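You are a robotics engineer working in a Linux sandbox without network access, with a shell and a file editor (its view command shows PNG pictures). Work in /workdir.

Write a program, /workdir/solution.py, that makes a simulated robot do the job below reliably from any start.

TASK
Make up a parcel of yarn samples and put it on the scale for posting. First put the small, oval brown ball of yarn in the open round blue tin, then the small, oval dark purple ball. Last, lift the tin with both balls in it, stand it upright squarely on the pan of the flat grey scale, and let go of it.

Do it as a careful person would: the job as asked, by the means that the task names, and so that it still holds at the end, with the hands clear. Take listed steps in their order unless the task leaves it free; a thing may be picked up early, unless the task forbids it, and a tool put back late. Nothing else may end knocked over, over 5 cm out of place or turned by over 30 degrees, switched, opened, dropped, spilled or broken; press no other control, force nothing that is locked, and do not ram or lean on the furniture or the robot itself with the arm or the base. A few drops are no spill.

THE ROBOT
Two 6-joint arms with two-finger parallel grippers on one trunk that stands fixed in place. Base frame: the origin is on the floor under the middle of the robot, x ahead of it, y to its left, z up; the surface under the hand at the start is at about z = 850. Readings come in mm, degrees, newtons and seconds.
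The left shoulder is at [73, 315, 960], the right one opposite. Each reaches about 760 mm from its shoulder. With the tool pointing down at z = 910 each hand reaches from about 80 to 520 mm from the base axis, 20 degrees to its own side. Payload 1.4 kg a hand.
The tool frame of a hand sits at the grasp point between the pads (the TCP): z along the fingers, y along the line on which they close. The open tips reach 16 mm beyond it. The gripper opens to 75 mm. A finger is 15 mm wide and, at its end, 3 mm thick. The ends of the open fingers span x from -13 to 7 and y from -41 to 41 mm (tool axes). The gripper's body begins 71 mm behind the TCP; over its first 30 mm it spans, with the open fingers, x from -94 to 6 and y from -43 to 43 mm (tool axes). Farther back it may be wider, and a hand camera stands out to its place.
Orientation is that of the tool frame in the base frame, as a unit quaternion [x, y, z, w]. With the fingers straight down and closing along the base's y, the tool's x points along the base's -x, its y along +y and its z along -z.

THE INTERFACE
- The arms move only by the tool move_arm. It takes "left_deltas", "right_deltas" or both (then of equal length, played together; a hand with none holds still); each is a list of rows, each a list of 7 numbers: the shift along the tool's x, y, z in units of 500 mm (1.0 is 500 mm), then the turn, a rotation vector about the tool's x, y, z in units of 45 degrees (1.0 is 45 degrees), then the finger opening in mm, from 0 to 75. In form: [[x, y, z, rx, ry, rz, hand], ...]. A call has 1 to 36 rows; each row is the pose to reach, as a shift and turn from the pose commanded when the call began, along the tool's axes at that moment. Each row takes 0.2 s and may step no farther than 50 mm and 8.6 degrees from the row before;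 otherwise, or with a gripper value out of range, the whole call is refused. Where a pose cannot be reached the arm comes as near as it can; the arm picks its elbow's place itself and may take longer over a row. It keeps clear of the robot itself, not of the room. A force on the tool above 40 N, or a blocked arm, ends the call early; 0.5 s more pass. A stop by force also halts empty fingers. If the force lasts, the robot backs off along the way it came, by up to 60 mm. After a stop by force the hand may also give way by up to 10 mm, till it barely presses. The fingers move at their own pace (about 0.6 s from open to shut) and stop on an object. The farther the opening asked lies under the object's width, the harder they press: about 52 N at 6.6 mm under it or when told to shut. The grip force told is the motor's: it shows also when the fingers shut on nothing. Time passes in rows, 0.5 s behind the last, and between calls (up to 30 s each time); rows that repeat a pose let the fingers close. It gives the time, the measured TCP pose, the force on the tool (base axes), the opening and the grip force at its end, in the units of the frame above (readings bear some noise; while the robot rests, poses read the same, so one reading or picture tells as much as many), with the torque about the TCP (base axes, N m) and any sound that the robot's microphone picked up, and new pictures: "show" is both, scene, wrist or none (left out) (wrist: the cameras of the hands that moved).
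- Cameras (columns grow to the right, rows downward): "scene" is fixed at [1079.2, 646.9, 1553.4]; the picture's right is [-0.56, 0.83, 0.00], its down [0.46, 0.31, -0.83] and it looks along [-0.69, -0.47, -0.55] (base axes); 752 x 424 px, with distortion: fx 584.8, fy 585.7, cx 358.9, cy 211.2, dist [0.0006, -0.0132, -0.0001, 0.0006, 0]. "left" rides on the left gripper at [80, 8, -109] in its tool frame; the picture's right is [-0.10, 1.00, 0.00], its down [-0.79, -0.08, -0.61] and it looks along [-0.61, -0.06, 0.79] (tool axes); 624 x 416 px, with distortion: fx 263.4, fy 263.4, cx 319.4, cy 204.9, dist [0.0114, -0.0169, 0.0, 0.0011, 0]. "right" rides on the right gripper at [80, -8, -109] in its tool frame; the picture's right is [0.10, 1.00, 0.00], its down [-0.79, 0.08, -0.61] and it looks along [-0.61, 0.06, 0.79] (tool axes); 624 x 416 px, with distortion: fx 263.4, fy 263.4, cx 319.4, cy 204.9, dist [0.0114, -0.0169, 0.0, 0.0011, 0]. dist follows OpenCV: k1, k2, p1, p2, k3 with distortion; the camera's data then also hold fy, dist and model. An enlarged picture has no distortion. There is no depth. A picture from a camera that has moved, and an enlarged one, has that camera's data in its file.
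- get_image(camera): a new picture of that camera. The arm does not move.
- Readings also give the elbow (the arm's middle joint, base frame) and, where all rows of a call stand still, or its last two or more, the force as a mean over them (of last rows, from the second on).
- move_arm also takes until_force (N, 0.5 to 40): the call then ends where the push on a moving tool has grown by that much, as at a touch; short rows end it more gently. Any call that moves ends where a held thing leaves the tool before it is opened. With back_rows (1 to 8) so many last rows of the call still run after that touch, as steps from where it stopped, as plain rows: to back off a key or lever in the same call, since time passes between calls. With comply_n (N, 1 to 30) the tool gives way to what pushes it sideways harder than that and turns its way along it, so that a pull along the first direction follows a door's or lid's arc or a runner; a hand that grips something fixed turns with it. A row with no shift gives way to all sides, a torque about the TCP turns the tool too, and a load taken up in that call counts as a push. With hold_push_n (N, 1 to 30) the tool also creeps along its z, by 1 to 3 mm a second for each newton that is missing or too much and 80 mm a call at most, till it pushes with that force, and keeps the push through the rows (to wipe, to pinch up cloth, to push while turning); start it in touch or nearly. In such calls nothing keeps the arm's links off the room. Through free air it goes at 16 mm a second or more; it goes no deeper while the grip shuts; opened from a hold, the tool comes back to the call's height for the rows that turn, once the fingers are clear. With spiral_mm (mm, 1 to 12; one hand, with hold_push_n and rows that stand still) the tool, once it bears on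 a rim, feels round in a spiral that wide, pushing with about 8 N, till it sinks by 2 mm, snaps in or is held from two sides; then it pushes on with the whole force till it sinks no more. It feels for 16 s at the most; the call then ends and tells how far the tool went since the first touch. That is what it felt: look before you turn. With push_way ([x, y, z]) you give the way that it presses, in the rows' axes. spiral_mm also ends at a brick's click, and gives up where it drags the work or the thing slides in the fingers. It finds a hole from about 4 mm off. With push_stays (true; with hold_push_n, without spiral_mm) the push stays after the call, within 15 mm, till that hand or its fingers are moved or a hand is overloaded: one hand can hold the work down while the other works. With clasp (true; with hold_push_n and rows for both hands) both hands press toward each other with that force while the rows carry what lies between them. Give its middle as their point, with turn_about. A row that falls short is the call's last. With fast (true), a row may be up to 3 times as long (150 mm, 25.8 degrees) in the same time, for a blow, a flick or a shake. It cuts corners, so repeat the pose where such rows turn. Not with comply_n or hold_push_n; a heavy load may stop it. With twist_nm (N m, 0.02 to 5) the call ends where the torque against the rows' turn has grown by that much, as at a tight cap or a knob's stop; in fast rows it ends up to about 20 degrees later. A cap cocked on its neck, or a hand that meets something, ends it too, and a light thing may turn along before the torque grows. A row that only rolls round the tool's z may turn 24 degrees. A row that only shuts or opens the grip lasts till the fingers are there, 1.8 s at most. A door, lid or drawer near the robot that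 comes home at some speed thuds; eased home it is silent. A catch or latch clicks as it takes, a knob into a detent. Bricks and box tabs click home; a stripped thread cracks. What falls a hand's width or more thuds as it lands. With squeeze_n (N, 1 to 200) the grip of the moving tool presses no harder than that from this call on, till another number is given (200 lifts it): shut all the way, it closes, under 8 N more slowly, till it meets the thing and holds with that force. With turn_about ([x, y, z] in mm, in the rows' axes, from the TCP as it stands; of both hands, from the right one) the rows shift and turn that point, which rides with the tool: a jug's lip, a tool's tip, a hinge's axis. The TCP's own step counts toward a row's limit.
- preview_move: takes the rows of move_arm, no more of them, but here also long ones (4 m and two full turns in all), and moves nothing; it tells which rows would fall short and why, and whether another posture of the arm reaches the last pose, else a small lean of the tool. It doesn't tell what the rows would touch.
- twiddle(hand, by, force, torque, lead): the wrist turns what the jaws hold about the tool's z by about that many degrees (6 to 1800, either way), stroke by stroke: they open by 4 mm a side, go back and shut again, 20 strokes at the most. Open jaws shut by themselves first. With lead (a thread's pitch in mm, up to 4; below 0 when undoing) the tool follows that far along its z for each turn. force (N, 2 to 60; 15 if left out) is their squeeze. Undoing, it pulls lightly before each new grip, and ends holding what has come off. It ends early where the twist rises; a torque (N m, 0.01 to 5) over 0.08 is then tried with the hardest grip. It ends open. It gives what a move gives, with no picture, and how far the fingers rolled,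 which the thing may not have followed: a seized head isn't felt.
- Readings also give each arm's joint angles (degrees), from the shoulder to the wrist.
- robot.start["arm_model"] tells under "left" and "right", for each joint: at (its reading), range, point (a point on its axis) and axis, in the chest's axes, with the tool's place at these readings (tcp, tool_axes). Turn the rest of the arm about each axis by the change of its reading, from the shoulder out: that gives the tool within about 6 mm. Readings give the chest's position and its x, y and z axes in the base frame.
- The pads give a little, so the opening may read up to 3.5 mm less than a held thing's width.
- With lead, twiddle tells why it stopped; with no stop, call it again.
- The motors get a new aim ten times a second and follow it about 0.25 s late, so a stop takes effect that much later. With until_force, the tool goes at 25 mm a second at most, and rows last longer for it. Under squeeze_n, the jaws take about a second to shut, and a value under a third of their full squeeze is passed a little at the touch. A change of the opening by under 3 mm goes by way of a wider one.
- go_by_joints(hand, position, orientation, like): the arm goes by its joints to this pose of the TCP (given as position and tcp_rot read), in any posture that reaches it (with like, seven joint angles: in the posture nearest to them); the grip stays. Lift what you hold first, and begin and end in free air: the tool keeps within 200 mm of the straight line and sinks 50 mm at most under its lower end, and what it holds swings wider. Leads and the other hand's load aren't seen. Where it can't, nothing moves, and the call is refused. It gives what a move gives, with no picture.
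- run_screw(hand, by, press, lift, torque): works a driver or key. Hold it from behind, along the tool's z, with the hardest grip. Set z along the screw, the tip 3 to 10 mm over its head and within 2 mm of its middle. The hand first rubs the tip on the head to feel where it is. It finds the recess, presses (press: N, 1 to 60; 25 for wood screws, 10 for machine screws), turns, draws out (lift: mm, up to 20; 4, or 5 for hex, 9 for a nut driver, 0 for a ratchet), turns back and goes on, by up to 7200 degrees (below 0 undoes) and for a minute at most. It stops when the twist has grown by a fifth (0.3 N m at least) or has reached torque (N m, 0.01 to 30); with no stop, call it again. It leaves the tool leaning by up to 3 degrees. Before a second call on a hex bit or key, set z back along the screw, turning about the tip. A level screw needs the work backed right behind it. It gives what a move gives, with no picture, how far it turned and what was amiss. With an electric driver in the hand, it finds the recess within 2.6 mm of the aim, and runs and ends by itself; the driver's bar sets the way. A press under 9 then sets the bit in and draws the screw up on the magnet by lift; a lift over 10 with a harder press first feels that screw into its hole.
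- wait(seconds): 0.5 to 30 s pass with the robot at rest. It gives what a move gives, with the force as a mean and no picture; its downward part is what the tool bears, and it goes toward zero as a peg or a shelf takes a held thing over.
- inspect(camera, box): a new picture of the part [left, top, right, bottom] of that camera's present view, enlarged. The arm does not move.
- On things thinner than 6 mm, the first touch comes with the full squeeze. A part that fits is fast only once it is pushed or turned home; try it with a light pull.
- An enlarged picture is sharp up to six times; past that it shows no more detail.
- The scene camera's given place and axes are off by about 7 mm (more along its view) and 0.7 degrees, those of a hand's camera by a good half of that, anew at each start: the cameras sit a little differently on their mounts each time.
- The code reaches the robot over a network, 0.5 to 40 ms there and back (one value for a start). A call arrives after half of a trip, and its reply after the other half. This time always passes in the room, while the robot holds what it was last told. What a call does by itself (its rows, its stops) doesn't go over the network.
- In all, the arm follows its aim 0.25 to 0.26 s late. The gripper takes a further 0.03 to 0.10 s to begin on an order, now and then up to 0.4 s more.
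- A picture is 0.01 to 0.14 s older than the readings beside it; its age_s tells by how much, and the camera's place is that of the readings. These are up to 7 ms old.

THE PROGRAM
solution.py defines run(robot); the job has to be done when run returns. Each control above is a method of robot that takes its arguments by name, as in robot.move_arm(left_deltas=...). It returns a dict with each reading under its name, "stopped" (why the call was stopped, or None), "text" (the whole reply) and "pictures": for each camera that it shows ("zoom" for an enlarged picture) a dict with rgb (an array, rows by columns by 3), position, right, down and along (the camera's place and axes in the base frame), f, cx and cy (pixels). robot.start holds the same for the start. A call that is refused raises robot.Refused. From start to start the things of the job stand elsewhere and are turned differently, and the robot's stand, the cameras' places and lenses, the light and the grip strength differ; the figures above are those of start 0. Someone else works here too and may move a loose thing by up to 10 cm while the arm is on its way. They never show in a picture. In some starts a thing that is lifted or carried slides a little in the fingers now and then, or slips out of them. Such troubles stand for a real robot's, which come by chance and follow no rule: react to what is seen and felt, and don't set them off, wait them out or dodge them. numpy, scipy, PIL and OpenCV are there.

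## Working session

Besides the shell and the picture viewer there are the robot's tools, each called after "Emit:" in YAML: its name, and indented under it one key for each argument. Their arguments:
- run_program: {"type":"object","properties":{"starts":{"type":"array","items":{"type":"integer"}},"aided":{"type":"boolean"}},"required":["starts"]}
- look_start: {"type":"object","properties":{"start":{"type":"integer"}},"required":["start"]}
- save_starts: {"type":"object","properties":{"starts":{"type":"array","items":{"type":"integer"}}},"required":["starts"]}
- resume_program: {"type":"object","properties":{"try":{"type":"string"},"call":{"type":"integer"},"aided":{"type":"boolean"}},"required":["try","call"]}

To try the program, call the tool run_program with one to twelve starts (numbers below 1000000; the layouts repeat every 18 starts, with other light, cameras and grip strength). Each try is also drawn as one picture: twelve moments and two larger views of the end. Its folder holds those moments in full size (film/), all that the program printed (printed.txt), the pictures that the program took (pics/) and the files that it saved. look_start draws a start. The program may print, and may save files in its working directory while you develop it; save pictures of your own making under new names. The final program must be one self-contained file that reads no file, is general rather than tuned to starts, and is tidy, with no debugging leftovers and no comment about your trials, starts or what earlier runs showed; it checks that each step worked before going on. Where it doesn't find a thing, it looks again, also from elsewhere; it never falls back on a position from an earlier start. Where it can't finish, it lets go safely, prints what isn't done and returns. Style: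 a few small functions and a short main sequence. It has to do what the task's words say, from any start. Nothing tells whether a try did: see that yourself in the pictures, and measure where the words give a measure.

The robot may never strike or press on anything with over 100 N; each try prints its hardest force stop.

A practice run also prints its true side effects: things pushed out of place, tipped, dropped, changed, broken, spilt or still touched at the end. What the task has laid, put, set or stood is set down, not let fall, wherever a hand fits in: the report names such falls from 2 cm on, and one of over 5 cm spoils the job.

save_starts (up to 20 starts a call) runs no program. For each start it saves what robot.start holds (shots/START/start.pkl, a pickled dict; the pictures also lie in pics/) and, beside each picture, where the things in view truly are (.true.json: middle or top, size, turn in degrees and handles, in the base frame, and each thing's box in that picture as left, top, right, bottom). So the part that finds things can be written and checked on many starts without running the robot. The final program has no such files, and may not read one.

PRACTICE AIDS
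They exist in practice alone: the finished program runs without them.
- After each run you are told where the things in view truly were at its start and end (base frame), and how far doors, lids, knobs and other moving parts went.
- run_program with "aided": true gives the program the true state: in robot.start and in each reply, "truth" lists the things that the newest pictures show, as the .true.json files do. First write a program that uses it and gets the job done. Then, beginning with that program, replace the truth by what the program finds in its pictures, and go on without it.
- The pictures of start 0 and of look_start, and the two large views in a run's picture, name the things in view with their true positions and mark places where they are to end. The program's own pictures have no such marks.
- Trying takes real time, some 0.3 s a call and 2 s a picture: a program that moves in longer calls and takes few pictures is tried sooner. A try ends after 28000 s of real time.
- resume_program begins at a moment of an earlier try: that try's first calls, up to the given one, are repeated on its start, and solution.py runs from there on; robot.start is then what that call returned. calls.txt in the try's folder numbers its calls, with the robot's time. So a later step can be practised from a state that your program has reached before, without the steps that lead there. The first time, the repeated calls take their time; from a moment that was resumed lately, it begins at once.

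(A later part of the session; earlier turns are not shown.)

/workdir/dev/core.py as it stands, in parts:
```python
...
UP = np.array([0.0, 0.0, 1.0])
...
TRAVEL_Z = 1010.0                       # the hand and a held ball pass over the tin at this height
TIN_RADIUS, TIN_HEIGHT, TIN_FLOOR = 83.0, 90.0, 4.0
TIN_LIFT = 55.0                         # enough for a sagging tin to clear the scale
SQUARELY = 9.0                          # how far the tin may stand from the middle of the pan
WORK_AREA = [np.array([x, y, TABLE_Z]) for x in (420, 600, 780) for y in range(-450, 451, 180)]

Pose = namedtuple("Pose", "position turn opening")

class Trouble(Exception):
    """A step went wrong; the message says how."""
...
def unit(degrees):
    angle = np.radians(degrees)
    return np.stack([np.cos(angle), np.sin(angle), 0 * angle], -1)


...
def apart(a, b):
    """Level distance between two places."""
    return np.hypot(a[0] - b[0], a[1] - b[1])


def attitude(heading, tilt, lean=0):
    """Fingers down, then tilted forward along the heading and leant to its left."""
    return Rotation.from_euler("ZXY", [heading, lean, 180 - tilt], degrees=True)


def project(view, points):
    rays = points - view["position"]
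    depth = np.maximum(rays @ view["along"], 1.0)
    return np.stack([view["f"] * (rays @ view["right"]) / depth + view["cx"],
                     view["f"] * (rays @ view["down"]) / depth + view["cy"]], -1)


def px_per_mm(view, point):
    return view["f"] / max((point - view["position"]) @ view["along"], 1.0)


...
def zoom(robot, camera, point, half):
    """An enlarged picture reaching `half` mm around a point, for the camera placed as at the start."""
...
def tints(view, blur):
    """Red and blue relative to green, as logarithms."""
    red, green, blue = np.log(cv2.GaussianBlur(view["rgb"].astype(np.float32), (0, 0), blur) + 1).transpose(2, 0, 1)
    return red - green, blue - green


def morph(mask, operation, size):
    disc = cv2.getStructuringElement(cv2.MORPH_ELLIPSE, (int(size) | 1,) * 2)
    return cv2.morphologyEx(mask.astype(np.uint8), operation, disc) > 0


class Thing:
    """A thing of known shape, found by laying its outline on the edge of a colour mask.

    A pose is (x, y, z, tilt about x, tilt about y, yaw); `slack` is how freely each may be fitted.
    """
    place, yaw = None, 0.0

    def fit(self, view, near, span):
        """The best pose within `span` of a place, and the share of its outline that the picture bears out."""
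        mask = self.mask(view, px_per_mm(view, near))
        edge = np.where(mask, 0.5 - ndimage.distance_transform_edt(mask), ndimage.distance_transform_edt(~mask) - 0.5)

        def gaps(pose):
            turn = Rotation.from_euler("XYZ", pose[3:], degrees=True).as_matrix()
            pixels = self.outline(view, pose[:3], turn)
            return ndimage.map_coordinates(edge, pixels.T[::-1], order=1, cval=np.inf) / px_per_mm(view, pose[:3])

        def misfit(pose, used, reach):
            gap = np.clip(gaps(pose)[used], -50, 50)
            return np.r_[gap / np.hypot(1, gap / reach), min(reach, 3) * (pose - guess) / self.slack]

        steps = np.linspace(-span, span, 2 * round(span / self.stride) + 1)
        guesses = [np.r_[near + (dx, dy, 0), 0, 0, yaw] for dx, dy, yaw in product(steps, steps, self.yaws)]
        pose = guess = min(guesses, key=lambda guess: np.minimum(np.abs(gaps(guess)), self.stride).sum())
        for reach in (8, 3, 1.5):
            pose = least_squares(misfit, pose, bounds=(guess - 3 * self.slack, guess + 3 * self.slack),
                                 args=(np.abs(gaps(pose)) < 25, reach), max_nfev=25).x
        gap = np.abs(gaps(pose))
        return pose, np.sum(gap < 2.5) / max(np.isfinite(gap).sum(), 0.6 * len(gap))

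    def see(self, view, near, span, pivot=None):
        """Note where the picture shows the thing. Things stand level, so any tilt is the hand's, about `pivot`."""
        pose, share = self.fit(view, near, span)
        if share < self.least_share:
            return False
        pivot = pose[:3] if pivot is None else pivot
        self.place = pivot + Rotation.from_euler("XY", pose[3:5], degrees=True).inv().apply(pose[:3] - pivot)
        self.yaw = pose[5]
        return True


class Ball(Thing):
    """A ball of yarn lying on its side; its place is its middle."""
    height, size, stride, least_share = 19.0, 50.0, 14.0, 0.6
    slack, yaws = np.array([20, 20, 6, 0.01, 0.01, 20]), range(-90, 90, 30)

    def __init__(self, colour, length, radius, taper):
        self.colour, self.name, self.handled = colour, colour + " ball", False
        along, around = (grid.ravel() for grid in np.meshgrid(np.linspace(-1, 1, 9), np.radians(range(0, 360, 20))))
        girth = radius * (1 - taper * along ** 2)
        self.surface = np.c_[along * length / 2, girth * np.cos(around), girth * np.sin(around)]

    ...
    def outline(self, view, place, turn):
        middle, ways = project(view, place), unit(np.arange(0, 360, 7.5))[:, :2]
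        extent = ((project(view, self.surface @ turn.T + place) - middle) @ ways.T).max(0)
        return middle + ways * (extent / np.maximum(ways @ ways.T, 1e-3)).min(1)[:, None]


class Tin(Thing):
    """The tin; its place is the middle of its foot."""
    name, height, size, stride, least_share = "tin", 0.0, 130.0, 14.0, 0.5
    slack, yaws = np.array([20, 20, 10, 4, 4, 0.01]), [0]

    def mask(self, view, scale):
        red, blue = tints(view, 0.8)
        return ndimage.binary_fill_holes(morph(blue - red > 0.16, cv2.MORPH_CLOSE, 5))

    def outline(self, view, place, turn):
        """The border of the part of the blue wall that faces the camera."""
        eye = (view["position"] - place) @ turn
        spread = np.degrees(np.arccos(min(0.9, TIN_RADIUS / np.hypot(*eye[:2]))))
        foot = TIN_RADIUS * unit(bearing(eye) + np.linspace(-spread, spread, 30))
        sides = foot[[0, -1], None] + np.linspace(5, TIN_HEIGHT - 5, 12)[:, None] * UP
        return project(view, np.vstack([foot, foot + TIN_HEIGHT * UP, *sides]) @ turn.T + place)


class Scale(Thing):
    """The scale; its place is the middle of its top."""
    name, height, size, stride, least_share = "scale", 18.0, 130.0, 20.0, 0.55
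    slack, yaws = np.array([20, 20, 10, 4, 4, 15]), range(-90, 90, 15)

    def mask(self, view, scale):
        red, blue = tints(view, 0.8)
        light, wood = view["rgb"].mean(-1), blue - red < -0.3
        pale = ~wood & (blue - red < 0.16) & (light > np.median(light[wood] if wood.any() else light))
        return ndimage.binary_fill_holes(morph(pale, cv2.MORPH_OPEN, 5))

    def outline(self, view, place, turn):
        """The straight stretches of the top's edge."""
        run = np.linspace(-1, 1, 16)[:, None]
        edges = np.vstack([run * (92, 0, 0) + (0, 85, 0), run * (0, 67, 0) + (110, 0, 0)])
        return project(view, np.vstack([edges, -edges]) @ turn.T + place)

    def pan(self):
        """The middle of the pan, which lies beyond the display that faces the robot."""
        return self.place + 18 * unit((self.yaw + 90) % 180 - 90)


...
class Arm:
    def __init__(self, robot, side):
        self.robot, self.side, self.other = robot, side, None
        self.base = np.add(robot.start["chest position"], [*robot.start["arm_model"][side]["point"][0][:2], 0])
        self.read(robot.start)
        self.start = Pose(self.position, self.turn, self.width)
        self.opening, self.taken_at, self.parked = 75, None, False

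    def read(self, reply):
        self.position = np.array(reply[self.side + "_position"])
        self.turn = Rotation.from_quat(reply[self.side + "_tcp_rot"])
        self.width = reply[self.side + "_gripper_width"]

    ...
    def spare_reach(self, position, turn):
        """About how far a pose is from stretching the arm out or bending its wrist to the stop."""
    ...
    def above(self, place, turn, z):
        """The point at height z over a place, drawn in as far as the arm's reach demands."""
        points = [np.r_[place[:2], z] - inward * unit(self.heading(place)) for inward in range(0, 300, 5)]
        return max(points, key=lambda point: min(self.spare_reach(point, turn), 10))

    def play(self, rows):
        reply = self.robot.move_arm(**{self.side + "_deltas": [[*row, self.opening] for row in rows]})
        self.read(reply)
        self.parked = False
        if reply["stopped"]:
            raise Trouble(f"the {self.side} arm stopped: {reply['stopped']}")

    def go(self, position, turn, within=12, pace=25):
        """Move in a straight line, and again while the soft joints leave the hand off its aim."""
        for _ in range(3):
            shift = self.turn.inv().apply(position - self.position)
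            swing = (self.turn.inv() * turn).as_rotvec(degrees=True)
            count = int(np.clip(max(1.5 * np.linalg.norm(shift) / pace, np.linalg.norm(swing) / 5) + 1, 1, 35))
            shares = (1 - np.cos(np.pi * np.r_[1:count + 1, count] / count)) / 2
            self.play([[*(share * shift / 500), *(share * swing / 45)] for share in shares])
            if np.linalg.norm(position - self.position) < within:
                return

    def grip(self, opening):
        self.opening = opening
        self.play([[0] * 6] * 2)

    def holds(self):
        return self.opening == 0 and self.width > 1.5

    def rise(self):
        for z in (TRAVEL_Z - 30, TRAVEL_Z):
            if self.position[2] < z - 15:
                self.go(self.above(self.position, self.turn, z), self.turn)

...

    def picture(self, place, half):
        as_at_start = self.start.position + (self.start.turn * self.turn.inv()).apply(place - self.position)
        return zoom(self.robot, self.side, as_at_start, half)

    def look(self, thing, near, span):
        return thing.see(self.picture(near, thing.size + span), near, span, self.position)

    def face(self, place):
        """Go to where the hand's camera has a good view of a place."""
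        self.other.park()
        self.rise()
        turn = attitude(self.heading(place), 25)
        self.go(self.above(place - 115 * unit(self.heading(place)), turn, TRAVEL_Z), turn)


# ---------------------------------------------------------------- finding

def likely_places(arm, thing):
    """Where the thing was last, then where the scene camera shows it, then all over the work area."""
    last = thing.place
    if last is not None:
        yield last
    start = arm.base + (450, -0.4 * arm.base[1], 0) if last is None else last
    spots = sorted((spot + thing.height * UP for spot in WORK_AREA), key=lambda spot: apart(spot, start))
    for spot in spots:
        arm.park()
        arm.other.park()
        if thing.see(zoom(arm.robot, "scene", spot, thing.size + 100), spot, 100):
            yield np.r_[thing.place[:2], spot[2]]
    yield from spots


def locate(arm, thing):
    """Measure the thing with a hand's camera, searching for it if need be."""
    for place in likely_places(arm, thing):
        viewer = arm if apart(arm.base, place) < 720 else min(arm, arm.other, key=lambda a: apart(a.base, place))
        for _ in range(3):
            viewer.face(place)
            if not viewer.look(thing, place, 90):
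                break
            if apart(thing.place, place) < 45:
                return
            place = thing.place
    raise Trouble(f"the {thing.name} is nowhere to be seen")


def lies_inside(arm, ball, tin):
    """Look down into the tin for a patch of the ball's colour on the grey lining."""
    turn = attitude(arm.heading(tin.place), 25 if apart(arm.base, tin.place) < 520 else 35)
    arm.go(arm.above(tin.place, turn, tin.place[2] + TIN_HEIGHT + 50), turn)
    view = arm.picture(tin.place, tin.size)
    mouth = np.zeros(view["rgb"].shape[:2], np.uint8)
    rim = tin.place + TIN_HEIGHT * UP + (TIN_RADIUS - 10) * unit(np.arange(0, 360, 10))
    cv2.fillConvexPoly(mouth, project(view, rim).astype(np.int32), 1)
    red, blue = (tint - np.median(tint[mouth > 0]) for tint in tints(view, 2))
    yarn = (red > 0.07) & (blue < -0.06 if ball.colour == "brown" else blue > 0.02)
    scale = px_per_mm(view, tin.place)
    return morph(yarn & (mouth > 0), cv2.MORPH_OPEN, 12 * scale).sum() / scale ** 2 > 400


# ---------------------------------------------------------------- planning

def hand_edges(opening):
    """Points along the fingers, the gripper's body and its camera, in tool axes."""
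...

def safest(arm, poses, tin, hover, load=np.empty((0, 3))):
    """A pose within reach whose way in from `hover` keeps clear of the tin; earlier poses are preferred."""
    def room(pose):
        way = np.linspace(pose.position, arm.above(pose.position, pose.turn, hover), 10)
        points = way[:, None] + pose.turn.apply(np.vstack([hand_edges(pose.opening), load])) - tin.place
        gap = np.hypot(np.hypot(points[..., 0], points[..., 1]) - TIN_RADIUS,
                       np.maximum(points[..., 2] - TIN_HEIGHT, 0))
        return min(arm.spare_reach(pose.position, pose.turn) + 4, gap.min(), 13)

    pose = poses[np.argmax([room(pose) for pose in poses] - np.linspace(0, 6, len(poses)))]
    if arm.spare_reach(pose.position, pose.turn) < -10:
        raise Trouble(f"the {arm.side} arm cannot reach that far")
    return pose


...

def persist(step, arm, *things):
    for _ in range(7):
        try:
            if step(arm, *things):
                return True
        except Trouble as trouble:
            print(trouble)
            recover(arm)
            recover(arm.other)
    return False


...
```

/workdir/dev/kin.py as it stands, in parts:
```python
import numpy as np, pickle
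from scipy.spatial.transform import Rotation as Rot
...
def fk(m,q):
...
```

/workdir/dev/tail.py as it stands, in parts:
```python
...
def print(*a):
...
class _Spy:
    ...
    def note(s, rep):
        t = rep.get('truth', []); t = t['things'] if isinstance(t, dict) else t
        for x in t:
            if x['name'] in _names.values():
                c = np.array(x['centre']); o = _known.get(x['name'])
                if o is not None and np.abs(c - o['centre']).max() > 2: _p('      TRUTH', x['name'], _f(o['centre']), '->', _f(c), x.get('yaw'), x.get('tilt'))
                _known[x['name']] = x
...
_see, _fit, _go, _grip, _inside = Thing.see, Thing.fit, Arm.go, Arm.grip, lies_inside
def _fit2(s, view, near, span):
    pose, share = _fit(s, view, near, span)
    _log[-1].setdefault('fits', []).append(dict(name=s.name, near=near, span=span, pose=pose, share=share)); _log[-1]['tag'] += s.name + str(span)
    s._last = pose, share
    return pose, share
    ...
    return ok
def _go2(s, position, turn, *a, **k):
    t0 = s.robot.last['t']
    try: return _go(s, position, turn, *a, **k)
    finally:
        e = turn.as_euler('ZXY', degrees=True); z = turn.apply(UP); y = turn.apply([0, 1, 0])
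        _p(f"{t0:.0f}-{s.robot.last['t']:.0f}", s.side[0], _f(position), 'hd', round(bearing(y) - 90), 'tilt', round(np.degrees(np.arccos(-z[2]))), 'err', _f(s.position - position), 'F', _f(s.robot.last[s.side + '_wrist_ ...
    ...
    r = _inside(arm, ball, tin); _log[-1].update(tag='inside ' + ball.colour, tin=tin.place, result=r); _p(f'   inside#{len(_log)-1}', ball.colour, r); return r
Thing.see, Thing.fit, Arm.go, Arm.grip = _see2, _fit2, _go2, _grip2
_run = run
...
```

View /workdir/dev/a.png

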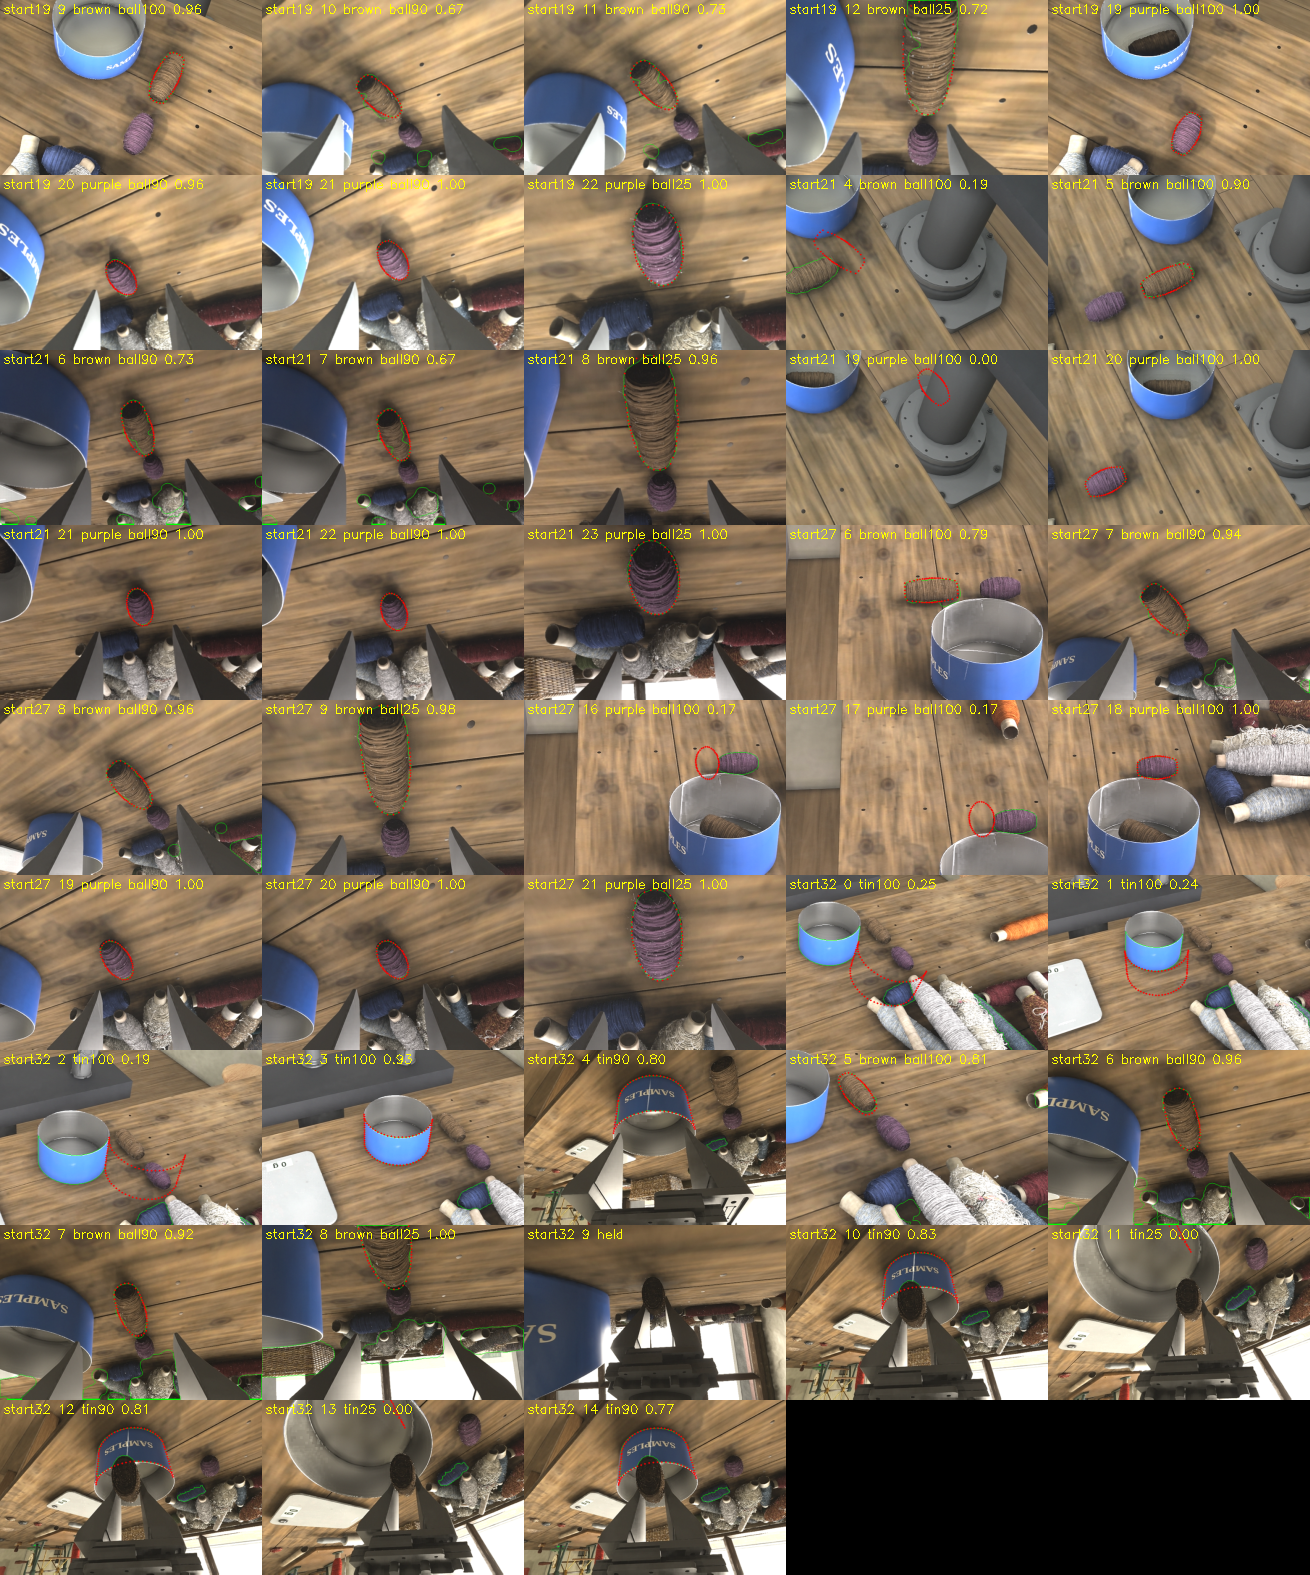

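```bash
cd /workdir && cp dev/core.py dev/core_v1.py && python - <<'E'
s=open('dev/core.py').read()
def between(s,a,b,new):
    i=s.index(a); j=s.index(b,i) if b else len(s)
    return s[:i]+new+s[j:]
s=s.replace('TIN_LIFT = 55.0                         # enough for a sagging tin to clear the scale','TIN_LIFT = 72.0                         # clears the scale even if the tin slides down in the fingers')
s=s.replace('Pose = namedtuple("Pose", "position turn opening")','Pose = namedtuple("Pose", "position turn opening hover")     # hover: the point that the hand comes down from')
s=between(s,'class Thing:','class Ball(','''class Thing:
    """A thing of known shape, found by laying its outline on the edge of a colour mask.

    A fit is (x, y, z, tilt about x, tilt about y, yaw); `slack` is how freely each of them may vary.
    """
    place, tilt, yaw = None, np.zeros(3), 0.0

    def fit(self, view, near, span, hidden):
        """The best fit within `span` of a place, and the share of its outline that the picture bears out."""
        mask = self.mask(view, px_per_mm(view, near))
        edge = np.where(mask, 0.5 - ndimage.distance_transform_edt(mask), ndimage.distance_transform_edt(~mask) - 0.5)
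        edge[hidden] = UNSEEN

        def gaps(fit):
            pixels = self.outline(view, fit[:3], Rotation.from_euler("XYZ", fit[3:], degrees=True).as_matrix())
            return ndimage.map_coordinates(edge, pixels.T[::-1], order=1, cval=UNSEEN) / px_per_mm(view, fit[:3])

        def misfit(fit, used, reach):
            gap = np.clip(gaps(fit)[used], -50, 50)
            return np.r_[gap / np.hypot(1, gap / reach), min(reach, 3) * (fit - guess) / self.slack]

        steps = np.linspace(-span, span, 2 * round(span / self.stride) + 1)
        guesses = [np.r_[near + (dx, dy, 0), 0, 0, yaw] for dx, dy, yaw in product(steps, steps, self.yaws)]
        fit = guess = min(guesses, key=lambda guess: np.minimum(np.abs(gaps(guess)), self.stride).sum())
        for reach in (8, 3, 1.5):
            fit = least_squares(misfit, fit, bounds=(guess - 3 * self.slack, guess + 3 * self.slack),
                                args=(np.abs(gaps(fit)) < 25, reach), max_nfev=25).x
        gap = np.abs(gaps(fit))
        return fit, np.sum(gap < 2.5) / max(np.sum(gap < 1000), self.least_in_view * len(gap))

    def see(self, view, near, span, behind=None):
        """Note where the picture shows the thing, which may be partly `behind` the tin; False if it does not."""
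        fit, share = self.fit(view, near, span, behind.covers(view, 4, 0) if behind else [])
        if share >= 0.6:
            self.place, self.tilt, self.yaw = fit[:3], np.r_[fit[3:5], 0], fit[5]
        return share >= 0.6


''')
s=s.replace('WORK_AREA =','UNSEEN = 1e6\nWORK_AREA =')
s=s.replace('height, size, stride, least_share = 19.0, 50.0, 14.0, 0.6','height, size, stride, least_in_view = 19.0, 50.0, 14.0, 0.9')
s=s.replace('name, height, size, stride, least_share = "tin", 0.0, 130.0, 14.0, 0.5\n    slack, yaws = np.array([20, 20, 10, 4, 4, 0.01]), [0]','name, height, size, stride, least_in_view = "tin", 0.0, 130.0, 14.0, 0.9\n    slack, yaws, laid = np.array([20, 20, 10, 5, 5, 0.01]), [0], False')
s=s.replace('name, height, size, stride, least_share = "scale", 18.0, 130.0, 20.0, 0.55','name, height, size, stride, least_in_view = "scale", 18.0, 130.0, 20.0, 0.4')
s=s.replace('''        return project(view, np.vstack([foot, foot + TIN_HEIGHT * UP, *sides]) @ turn.T + place)
''','''        return project(view, np.vstack([foot, foot + TIN_HEIGHT * UP, *sides]) @ turn.T + place)

    def covers(self, view, margin, lowest):
        """The pixels that the tin takes up from the height `lowest` to its rim."""
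        ring = self.place + (TIN_RADIUS + margin) * unit(np.arange(0, 360, 10))
        pixels = project(view, np.vstack([ring + lowest * UP, ring + TIN_HEIGHT * UP])).astype(np.int32)
        return cv2.fillConvexPoly(np.zeros(view["rgb"].shape[:2], np.uint8), cv2.convexHull(pixels), 1) > 0
''')
s=s.replace('''        self.start = Pose(self.position, self.turn, self.width)
        self.opening, self.taken_at, self.parked = 75, None, False
''','''        self.start_position, self.start_turn = self.position, self.turn
        self.opening, self.parked = 75, False
        self.slant = None       # how level things look tilted to this hand, in axes that turn with the arm
''')
s=between(s,'    def go(self','    def grip(','''    def glide(self, position, turn, pace):
        """One smooth, straight move with steps of at most `pace` mm."""
        shift = self.turn.inv().apply(position - self.position)
        swing = (self.turn.inv() * turn).as_rotvec(degrees=True)
        count = int(min(35, 1 + max(1.5 * np.linalg.norm(shift) / pace, np.linalg.norm(swing) / 5)))
        shares = (1 - np.cos(np.pi * np.r_[1:count + 1, count] / count)) / 2
        self.play([[*(share * shift / 500), *(share * swing / 45)] for share in shares])

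    def go(self, position, turn, within=12, pace=25):
        """Glide there, then make up for what the soft joints lag; returns the distance still missing."""
        self.glide(position, turn, pace)
        for _ in range(3):
            miss = np.linalg.norm(position - self.position)
            if miss < within:
                break
            self.glide(self.position + (position - self.position) * min(0.85, 15 / miss), turn, pace)
        return np.linalg.norm(position - self.position)

''')
s=between(s,'    def picture(self','    def face(','''    def picture(self, place, half):
        """An enlarged picture from the hand's camera, its axes set right by the slant."""
        as_at_start = self.start_position + (self.start_turn * self.turn.inv()).apply(place - self.position)
        view = zoom(self.robot, self.side, as_at_start, half)
        if self.slant is None:
            return view
        fix = Rotation.from_rotvec(-spin(self.heading(self.position)).apply(self.slant), degrees=True)
        return {**view, **{axis: fix.apply(view[axis]) for axis in ("right", "down", "along")},
                "position": self.position + fix.apply(view["position"] - self.position)}

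    def look(self, thing, near, span, behind=None):
        if self.slant is None and not isinstance(thing, Ball):
            if not thing.see(self.picture(near, thing.size + span), near, span, behind):
                return False
            self.slant = spin(-self.heading(self.position)).apply(thing.tilt)
        return thing.see(self.picture(near, thing.size + span), near, span, behind)

''')
s=s.replace('''def attitude(''','''def spin(degrees):
    return Rotation.from_euler("Z", degrees, degrees=True)


def attitude(''')
s=s.replace('''def locate(arm, thing):''','''def locate(arm, thing, behind=None):''').replace("viewer.look(thing, place, 90)","viewer.look(thing, place, 90, behind)")
s=s.replace("start = arm.base + (450, -0.4 * arm.base[1], 0) if last is None else last","start = arm.base + (420, -0.5 * arm.base[1], 0) if last is None else last")
s=between(s,'def lies_inside(','# ---------------------------------------------------------------- planning','''def lies_inside(arm, ball, tin):
    """Look down into the tin for a patch of the ball's colour on the grey lining."""
    heading = arm.heading(tin.place)
    position = tin.place - 20 * unit(heading) + (TIN_HEIGHT + 45) * UP
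    turn = max((attitude(heading, tilt) for tilt in range(15, 41, 5)),
               key=lambda turn: min(arm.spare_reach(position, turn), 5))
    arm.go(arm.above(position, turn, position[2]), turn)
    view = arm.picture(tin.place, tin.size)
    mouth, scale = tin.covers(view, -10, TIN_HEIGHT), px_per_mm(view, tin.place)
    red, blue = (tint - np.median(tint[mouth]) for tint in tints(view, 2))
    yarn = (red > 0.07) & (blue < -0.06 if ball.colour == "brown" else blue > 0.02)
    return morph(yarn & mouth, cv2.MORPH_OPEN, 12 * scale).sum() / scale ** 2 > 400


''')
s=between(s,'def safest(','def persist(','''def safest(arm, poses, tin, load=np.empty((0, 3))):
    """A pose within reach whose way in keeps hand and load clear of the tin; earlier poses are preferred."""
    def room(pose):
        points = np.linspace(pose.position, pose.hover, 10)[:, None] - tin.place
        points = points + pose.turn.apply(np.vstack([hand_edges(pose.opening), load]))
        gap = np.hypot(np.hypot(points[..., 0], points[..., 1]) - TIN_RADIUS,
                       np.maximum(points[..., 2] - TIN_HEIGHT, 0))
        return min(arm.spare_reach(pose.position, pose.turn) + 4, gap.min(), 13)

    pose = poses[np.argmax([room(pose) for pose in poses] - np.linspace(0, 6, len(poses)))]
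    if arm.spare_reach(pose.position, pose.turn) < -10:
        raise Trouble(f"the {arm.side} arm cannot reach that far")
    return pose


def ball_grasp(arm, ball, tin):
    """Across the ball's waist; beside the tin the hand opens less and leans away."""
    radial, poses = arm.heading(ball.place), []
    heading = radial + (ball.yaw - radial + 90) % 180 - 90
    hands = [(75, 0), (62, 0), (62, 10), (62, -10), (56, 20), (56, -20)]
    for skew, (opening, lean), tilt in product((0, 20, -20), hands, (25, 30, 35, 40, 44, 48, 15, 5)):
        position, turn = ball.place + (8 + 0.3 * abs(lean)) * UP, attitude(heading + skew, tilt, lean)
        hover = position - turn.apply(UP) * 70 / np.cos(np.radians(tilt))
        poses.append(Pose(position, turn, opening, arm.above(hover, turn, hover[2])))
    return safest(arm, poses, tin)


def ball_berth(arm, tin, load, side):
    """On the tin's floor to one side, the hand leaning toward the middle to keep off the rim."""
    heading, poses = arm.heading(tin.place), []
    for offset, tilt, ahead in product((28, 20, 10), range(20, 46, 5), (5, 15, -5, -15)):
        turn = attitude(heading, tilt, side * offset / 2)
        floor = tin.place + side * offset * unit(heading + 90) + ahead * unit(heading) + TIN_FLOOR * UP
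        position = floor - turn.apply(load)[:, 2].min() * UP
        poses.append(Pose(position, turn, 50, arm.above(position, turn, position[2] + TIN_HEIGHT + 15)))
    return safest(arm, poses, tin, load)


def rim_pose(arm, foot, swing, tilt, rest=Rotation.identity()):
    """The fingers astride the near wall of a tin that stands at `foot`, turned off the upright by `rest`."""
    heading = arm.heading(foot) + swing
    wall = (TIN_RADIUS - 2) * unit(heading + np.copysign(90, swing)) + (TIN_HEIGHT - 20) * UP
    position, turn = foot + rest.apply(wall), rest * attitude(heading, tilt)
    return Pose(position, turn, 50, arm.above(position, turn, position[2] + 60))


def rim_style(arm, *feet):
    """The swing and tilt of a rim grasp with which the arm can lift the tin at all these places."""
    def room(style):
        poses = [rim_pose(arm, foot, *style) for foot in feet]
        return min(25, *(arm.spare_reach(pose.position + 60 * UP, pose.turn) for pose in poses))

    return max(product((45, -45, 30, -30), range(25, 51, 5)), key=room)


def handier(arm, *things):
    return min(arm, arm.other, key=lambda either: max(apart(either.base, thing.place) for thing in things))


# ---------------------------------------------------------------- handling

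def hover(arm, pose):
    if not arm.holds():
        arm.opening = pose.opening
    arm.go(arm.above(pose.hover, pose.turn, max(TRAVEL_Z, pose.hover[2])), pose.turn)
    arm.go(pose.hover, pose.turn, within=5)


def take(arm, thing, position, turn):
    if arm.go(position, turn, within=3.5, pace=15) > 12:
        raise Trouble(f"the hand did not get down to the {thing.name}")
    arm.grip(0)
    if not arm.holds():
        raise Trouble(f"the fingers missed the {thing.name}")


def set_down(arm, pose, step):
    """Lower the load, lastly by steps from where the hand has got to so as not to press on it, and let go."""
    arm.glide(pose.position + 8 * UP, pose.turn, 10)
    for _ in range(2):
        arm.glide(np.r_[pose.position[:2], arm.position[2] - step], pose.turn, 10)
    if not arm.holds():
        raise Trouble("the hand lost its load")
    arm.grip(pose.opening)
    arm.go(pose.hover, pose.turn, pace=15)


def recover(arm):
    """Put back whatever the hand still holds, and draw it clear."""
    try:
        if arm.holds():
            arm.go(arm.above(arm.grasp.hover, arm.grasp.turn, arm.position[2]), arm.grasp.turn, pace=15)
            set_down(arm, arm.grasp, 8)
        if arm.opening == 0:
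            arm.grip(50)
        arm.rise()
    except Trouble as trouble:
        print(trouble)


def pick(arm, ball, tin):
    """Pick the ball up after a last look from close by; returns its surface in tool axes."""
    grasp, planned_for = ball_grasp(arm, ball, tin), ball.place
    hover(arm, grasp)
    if not arm.look(ball, planned_for, 25) or apart(ball.place, planned_for) > 25:
        raise Trouble(f"the {ball.name} is not where it was")
    arm.grasp = grasp._replace(position=grasp.position + ball.place - planned_for)
    take(arm, ball, arm.grasp.position, grasp.turn)
    ball.handled = True
    load = grasp.turn.inv().apply(spin(ball.yaw).apply(ball.surface) + ball.place - arm.position)
    arm.go(grasp.hover, grasp.turn)
    return load


def pack(arm, ball, tin, side):
    """One round of laying a ball in the tin; True once it is seen to lie there."""
    if ball.place is not None:
        arm = handier(arm, ball, tin)
    locate(arm, tin)
    if ball.handled and lies_inside(arm, ball, tin):
        return True
    locate(arm, ball)
    load = pick(arm, ball, tin)
    locate(arm, tin)
    berth = ball_berth(arm, tin, load, side)
    hover(arm, berth)
    set_down(arm, berth, 5)
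    return False


def weigh(arm, tin, scale):
    """One round of standing the tin on the scale; True once it is seen to stand squarely on the pan."""
    if scale.place is None:
        locate(arm, scale)
    locate(arm, tin)
    if apart(tin.place, scale.place) < 250:
        locate(arm, scale, behind=tin)
    if tin.laid and apart(tin.place, scale.pan()) < SQUARELY:
        return True
    style, tin.laid = rim_style(arm, tin.place, scale.pan()), False
    rest = Rotation.from_rotvec(tin.tilt * (np.linalg.norm(tin.tilt) > 4), degrees=True)
    arm.grasp, berth = rim_pose(arm, tin.place, *style, rest), rim_pose(arm, scale.pan(), *style)
    hover(arm, arm.grasp)
    take(arm, tin, arm.grasp.position, arm.grasp.turn)
    carry_z = berth.position[2] + (TIN_LIFT - scale.height if apart(tin.place, scale.pan()) > 40 else 25)
    for pose in (rim_pose(arm, tin.place, *style), berth):
        arm.go(arm.above(pose.position, pose.turn, carry_z), pose.turn, within=6, pace=15)
    tin.place = scale.pan()
    set_down(arm, berth, 10)
    tin.laid = True
    return False


''')
s=s.replace("for _ in range(7):","for _ in range(8):")
s=s.replace("self.opening, self.parked = 75, False","self.opening, self.grasp, self.parked = 75, None, False")
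open('dev/core.py','w').write(s)
t=open('dev/tail.py').read()
t=t.replace("def _fit2(s, view, near, span):\n    pose, share = _fit(s, view, near, span)","def _fit2(s, view, near, span, hidden):\n    pose, share = _fit(s, view, near, span, hidden); _log[-1]['view'] = view")
t=t.replace("Thing.see, Thing.fit, Arm.go, Arm.grip = _see2, _fit2, _go2, _grip2","""_glide = Arm.glide; _depth = [0]
def _go3(s, *a, **k):
    _depth[0] += 1
    try: return _go2(_go, s, *a, **k)
    finally: _depth[0] -= 1
def _glide3(s, *a, **k):
    return _glide(s, *a, **k) if _depth[0] else _go2(_glide, s, *a, **k)
_pic = Arm.picture
def _pic2(s, *a):
    v = _pic(s, *a); _log[-1]['view'] = v; return v
Thing.see, Thing.fit, Arm.go, Arm.glide, Arm.grip, Arm.picture = _see2, _fit2, _go3, _glide3, _grip2, _pic2""")
t=t.replace("def _go2(s, position","def _go2(_go, s, position")
t=t.replace("if o is not None and np.abs(c - o['centre']).max() > 2:","if o is not None and np.abs(c - o['centre']).max() > 2 and not ('ball' in x['name'] and s.last['right_gripper_force'] > 10):")
open('dev/tail.py','w').write(t)
E
cat dev/core.py dev/tail.py > solution.py; python -c "import solution"; rm -f full.txt; python dev/t_plan.py | head -6
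```

```text
 0 | pick t25 l0 o75 put t20 off28 a5 z33 in20 | pick t25 l0 o75 put t20 off-28 a5 z32 in20 (45, 40)
 1 | pick t25 l-10 o62 put t30 off28 a5 z35 in5 | pick t30 l0 o75 put t25 off-28 a-5 z32 in20 (45, 25)
 2 | pick t25 l0 o75 put t25 off28 a5 z33 in15 | pick t25 l0 o75 put t20 off-28 a5 z32 in40 (45, 25)
 3 | pick t25 l0 o62 put t25 off28 a5 z33 in0 | pick t48 l0 o75 put t20 off-28 a5 z37 in25 (45, 45)
 4 | pick t25 l0 o75 put t25 off28 a5 z33 in15 | pick t25 l0 o75 put t20 off-28 a5 z32 in35 (45, 35)
 5 | pick t25 l0 o75 put t30 off20 a-5 z33 in5 | pick t25 l0 o75 put t25 off-28 a-5 z32 in30 (45, 40)
```

Emit:
run_program:
  starts: [21,27,32,23,28,34]
  aided: true

```text
start 21: the program ran to its end; ended at 195 s after 115 calls; force stops 0; side effects: none; picture: runs/007_start21/film.png
truly, at the start (base frame, mm): walnut yarn ball middle [585.0, 200.0, 869.0], turned -90.0 degrees; sample tin middle [509.0, 58.0, 895.0], turned 0.0 degrees; damson yarn ball middle [703.0, 200.0, 869.0], turned -90.0 degrees; yarn scale pan top [658.0, -250.0, 868.0], turned -90.0 degrees; yarn scale tare button middle [554.0, -305.0, 869.0], slid to -0.0 (shut 0.0, open 2.0); yarn scale middle [640.0, -250.0, 859.0], turned -90.0 degrees; wad of wool waste middle [495.0, -605.0, 857.0], turned 10.0 degrees; wad of wool waste middle [550.0, -635.0, 857.0], turned -40.0 degrees; wad of wool waste middle [610.0, -615.0, 857.0], turned -90.0 degrees; lint roller middle [802.0, -449.0, 876.0], turned 0.0 degrees; navy yarn ball middle [806.0, 126.0, 873.0], turned -173.0 degrees
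truly, at the end (base frame, mm): walnut yarn ball middle [661.0, -263.0, 892.0], turned 15.0 degrees; sample tin middle [648.0, -252.0, 913.0], turned -39.0 degrees; damson yarn ball middle [620.0, -263.0, 892.0], turned 14.0 degrees; wad of wool waste middle [495.0, -605.0, 857.0], turned 10.0 degrees; wad of wool waste middle [550.0, -635.0, 857.0], turned -40.0 degrees; yarn scale tare button middle [554.0, -305.0, 869.0], slid to -0.0 (shut 0.0, open 2.0)
truly, parts that move: yarn scale tare button slides from 0 (shut) to 2 (open) mm: -0 at the start, -0 to -0 on the way, -0 at the end; lint roller drum turns from 0 (shut) to 360 (open) degrees: -0 at the start, -0 to -0 on the way, -0 at the end

start 27: the program ran to its end; ended at 206 s after 124 calls; force stops 0; side effects: none; picture: runs/007_start27/film.png
truly, at the start (base frame, mm): walnut yarn ball middle [435.0, 150.0, 869.0], turned -90.0 degrees; sample tin middle [500.0, -64.0, 895.0], turned -80.0 degrees; damson yarn ball middle [553.0, 150.0, 869.0], turned -90.0 degrees; yarn scale pan top [508.0, -300.0, 868.0], turned -90.0 degrees; yarn scale tare button middle [404.0, -355.0, 869.0], slid to -0.0 (shut 0.0, open 2.0); yarn scale middle [490.0, -300.0, 859.0], turned -90.0 degrees; rust yarn cop middle [585.0, 575.0, 876.0], turned 83.0 degrees; navy yarn ball middle [656.0, 76.0, 873.0], turned -173.0 degrees; maroon yarn cop middle [749.0, 377.0, 873.0], turned -6.0 degrees; lint roller middle [652.0, -499.0, 876.0], turned 0.0 degrees; shaggy cream yarn cop middle [795.0, 148.0, 885.0], turned 74.0 degrees; cornflower blue yarn cop middle [829.0, 225.0, 869.0], turned -87.0 degrees; silver marl yarn cop middle [788.0, 90.0, 914.0], turned 83.0 degrees; lint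 roller drum middle [708.0, -499.0, 876.0], turned to -0.0 degrees (shut 0.0, open 360.0)
truly, at the end (base frame, mm): walnut yarn ball middle [555.0, -300.0, 891.0], turned -173.0 degrees; sample tin middle [511.0, -300.0, 913.0], turned -109.0 degrees; damson yarn ball middle [494.0, -303.0, 891.0], turned -158.0 degrees; wad of wool waste middle [345.0, -655.0, 857.0], turned 10.0 degrees; yarn scale tare button middle [404.0, -355.0, 869.0], slid to -0.0 (shut 0.0, open 2.0); wad of wool waste middle [400.0, -685.0, 857.0], turned -40.0 degrees; yarn scale middle [490.0, -300.0, 859.0], turned -90.0 degrees; rust yarn cop middle [585.0, 575.0, 876.0], turned 83.0 degrees; lint roller middle [652.0, -499.0, 876.0], turned 0.0 degrees
truly, parts that move: yarn scale tare button slides from 0 (shut) to 2 (open) mm: -0 at the start, -0 to -0 on the way, -0 at the end; lint roller drum turns from 0 (shut) to 360 (open) degrees: -0 at the start, -0 to -0 on the way, -0 at the end
the right arm stopped: stopped in row 1 (right hand): the held thing left the tool; the commanded pose is now the measured one

start 32: the program ran to its end; ended at 349 s after 237 calls; force stops 0; side effects: none; picture: runs/007_start32/film.png
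truly, at the start (base frame, mm): walnut yarn ball middle [435.0, 250.0, 869.0], turned -90.0 degrees; sample tin middle [416.0, 98.0, 895.0], turned -119.0 degrees; damson yarn ball middle [553.0, 250.0, 869.0], turned -90.0 degrees; yarn scale pan top [508.0, -200.0, 868.0], turned -90.0 degrees; yarn scale tare button middle [404.0, -255.0, 869.0], slid to -0.0 (shut 0.0, open 2.0); yarn scale middle [490.0, -200.0, 859.0], turned -90.0 degrees; wad of wool waste middle [345.0, -555.0, 857.0], turned 10.0 degrees; wad of wool waste middle [400.0, -585.0, 857.0], turned -40.0 degrees; wad of wool waste middle [460.0, -565.0, 857.0], turned -90.0 degrees; lint roller middle [652.0, -399.0, 876.0], turned 0.0 degrees; navy yarn ball middle [656.0, 176.0, 873.0], turned -173.0 degrees; lint roller drum middle [708.0, -399.0, 876.0], turned to -0.0 degrees (shut 0.0, open 360.0)
truly, at the end (base frame, mm): walnut yarn ball middle [524.0, -148.0, 892.0], turned -78.0 degrees; sample tin middle [533.0, -198.0, 913.0], turned -70.0 degrees; damson yarn ball middle [555.0, -190.0, 892.0], turned 139.0 degrees; wad of wool waste middle [345.0, -555.0, 857.0], turned 10.0 degrees; wad of wool waste middle [400.0, -585.0, 857.0], turned -40.0 degrees; wad of wool waste middle [460.0, -565.0, 857.0], turned -90.0 degrees; empty paper tube middle [550.0, -690.0, 864.0], turned 90.0 degrees; rust yarn cop middle [585.0, 675.0, 876.0], turned 83.0 degrees; lint roller middle [652.0, -399.0, 876.0], turned 0.0 degrees; yarn scale middle [490.0, -200.0, 859.0], turned -90.0 degrees
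truly, parts that move: yarn scale tare button slides from 0 (shut) to 2 (open) mm: -0 at the start, -0 to -0 on the way, -0 at the end; lint roller drum turns from 0 (shut) to 360 (open) degrees: -0 at the start, -0 to -0 on the way, -0 at the end; stapler arm turns from 0 (shut) to 9 (open) degrees: -0 at the start, -0 to -0 on the way, -0 at the end
Not done: stand the tin squarely on the scale

start 23: the program ran to its end; ended at 179 s after 106 calls; force stops 0; side effects: none; picture: runs/007_start23/film.png
truly, at the start (base frame, mm): walnut yarn ball middle [485.0, 200.0, 869.0], turned -90.0 degrees; sample tin middle [543.0, 42.0, 895.0], turned 54.0 degrees; damson yarn ball middle [603.0, 200.0, 869.0], turned -90.0 degrees; yarn scale pan top [558.0, -250.0, 868.0], turned -90.0 degrees; yarn scale tare button middle [454.0, -305.0, 869.0], slid to -0.0 (shut 0.0, open 2.0); yarn scale middle [540.0, -250.0, 859.0], turned -90.0 degrees; lint roller middle [702.0, -449.0, 876.0], turned 0.0 degrees; wad of wool waste middle [510.0, -615.0, 857.0], turned -90.0 degrees; wad of wool waste middle [450.0, -635.0, 857.0], turned -40.0 degrees; navy yarn ball middle [706.0, 126.0, 873.0], turned -173.0 degrees; lint roller drum middle [758.0, -449.0, 876.0], turned to -0.0 degrees (shut 0.0, open 360.0); rust yarn cop middle [635.0, 625.0, 876.0], turned 83.0 degrees; maroon yarn cop middle [799.0, 427.0, 873.0], turned -6.0 degrees
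truly, at the end (base frame, mm): walnut yarn ball middle [566.0, -230.0, 891.0], turned -150.0 degrees; sample tin middle [549.0, -251.0, 913.0], turned 23.0 degrees; damson yarn ball middle [526.0, -264.0, 891.0], turned 33.0 degrees; wad of wool waste middle [395.0, -605.0, 857.0], turned 10.0 degrees; wad of wool waste middle [450.0, -635.0, 857.0], turned -40.0 degrees; yarn scale tare button middle [454.0, -305.0, 869.0], slid to -0.0 (shut 0.0, open 2.0); wad of wool waste middle [510.0, -615.0, 857.0], turned -90.0 degrees; yarn scale middle [540.0, -250.0, 859.0], turned -90.0 degrees
truly, parts that move: yarn scale tare button slides from 0 (shut) to 2 (open) mm: -0 at the start, -0 to -0 on the way, -0 at the end; lint roller drum turns from 0 (shut) to 360 (open) degrees: -0 at the start, -0 to -0 on the way, -0 at the end

start 28: the program ran to its end; ended at 242 s after 147 calls; force stops 0; side effects: none; picture: runs/007_start28/film.png
truly, at the start (base frame, mm): walnut yarn ball middle [585.0, 200.0, 869.0], turned -90.0 degrees; sample tin middle [499.0, -3.0, 895.0], turned 95.0 degrees; damson yarn ball middle [703.0, 200.0, 869.0], turned -90.0 degrees; yarn scale pan top [658.0, -250.0, 868.0], turned -90.0 degrees; yarn scale tare button middle [554.0, -305.0, 869.0], slid to -0.0 (shut 0.0, open 2.0); yarn scale middle [640.0, -250.0, 859.0], turned -90.0 degrees; wad of wool waste middle [610.0, -615.0, 857.0], turned -90.0 degrees; lint roller middle [802.0, -449.0, 876.0], turned 0.0 degrees; navy yarn ball middle [806.0, 126.0, 873.0], turned -173.0 degrees
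truly, at the end (base frame, mm): walnut yarn ball middle [693.0, -261.0, 891.0], turned -179.0 degrees; sample tin middle [656.0, -255.0, 913.0], turned 58.0 degrees; damson yarn ball middle [640.0, -260.0, 891.0], turned 0.0 degrees; yarn scale pan top [658.0, -250.0, 868.0], turned -90.0 degrees; wad of wool waste middle [495.0, -605.0, 857.0], turned 10.0 degrees; wad of wool waste middle [550.0, -635.0, 857.0], turned -40.0 degrees; yarn scale tare button middle [554.0, -305.0, 869.0], slid to -0.0 (shut 0.0, open 2.0); wad of wool waste middle [610.0, -615.0, 857.0], turned -90.0 degrees
truly, parts that move: yarn scale tare button slides from 0 (shut) to 2 (open) mm: -0 at the start, -0 to -0 on the way, -0 at the end; lint roller drum turns from 0 (shut) to 360 (open) degrees: -0 at the start, -0 to -0 on the way, -0 at the end

start 34: the program ran to its end; ended at 193 s after 110 calls; force stops 0; side effects: none; picture: runs/007_start34/film.png
truly, at the start (base frame, mm): walnut yarn ball middle [585.0, 200.0, 869.0], turned -90.0 degrees; sample tin middle [506.0, -31.0, 895.0], turned -59.0 degrees; damson yarn ball middle [703.0, 200.0, 869.0], turned -90.0 degrees; yarn scale pan top [658.0, -250.0, 868.0], turned -90.0 degrees; yarn scale tare button middle [554.0, -305.0, 869.0], slid to -0.0 (shut 0.0, open 2.0); yarn scale middle [640.0, -250.0, 859.0], turned -90.0 degrees; wad of wool waste middle [495.0, -605.0, 857.0], turned 10.0 degrees; wad of wool waste middle [550.0, -635.0, 857.0], turned -40.0 degrees; wad of wool waste middle [610.0, -615.0, 857.0], turned -90.0 degrees; lint roller middle [802.0, -449.0, 876.0], turned 0.0 degrees; navy yarn ball middle [806.0, 126.0, 873.0], turned -173.0 degrees
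truly, at the end (base frame, mm): walnut yarn ball middle [674.0, -260.0, 891.0], turned -159.0 degrees; sample tin middle [658.0, -251.0, 913.0], turned -87.0 degrees; damson yarn ball middle [620.0, -261.0, 891.0], turned 19.0 degrees; wad of wool waste middle [495.0, -605.0, 857.0], turned 10.0 degrees; wad of wool waste middle [550.0, -635.0, 857.0], turned -40.0 degrees; yarn scale tare button middle [554.0, -305.0, 869.0], slid to -0.0 (shut 0.0, open 2.0)
truly, parts that move: yarn scale tare button slides from 0 (shut) to 2 (open) mm: -0 at the start, -0 to -0 on the way, -0 at the end; lint roller drum turns from 0 (shut) to 360 (open) degrees: -0 at the start, -0 to -0 on the way, -0 at the end
```

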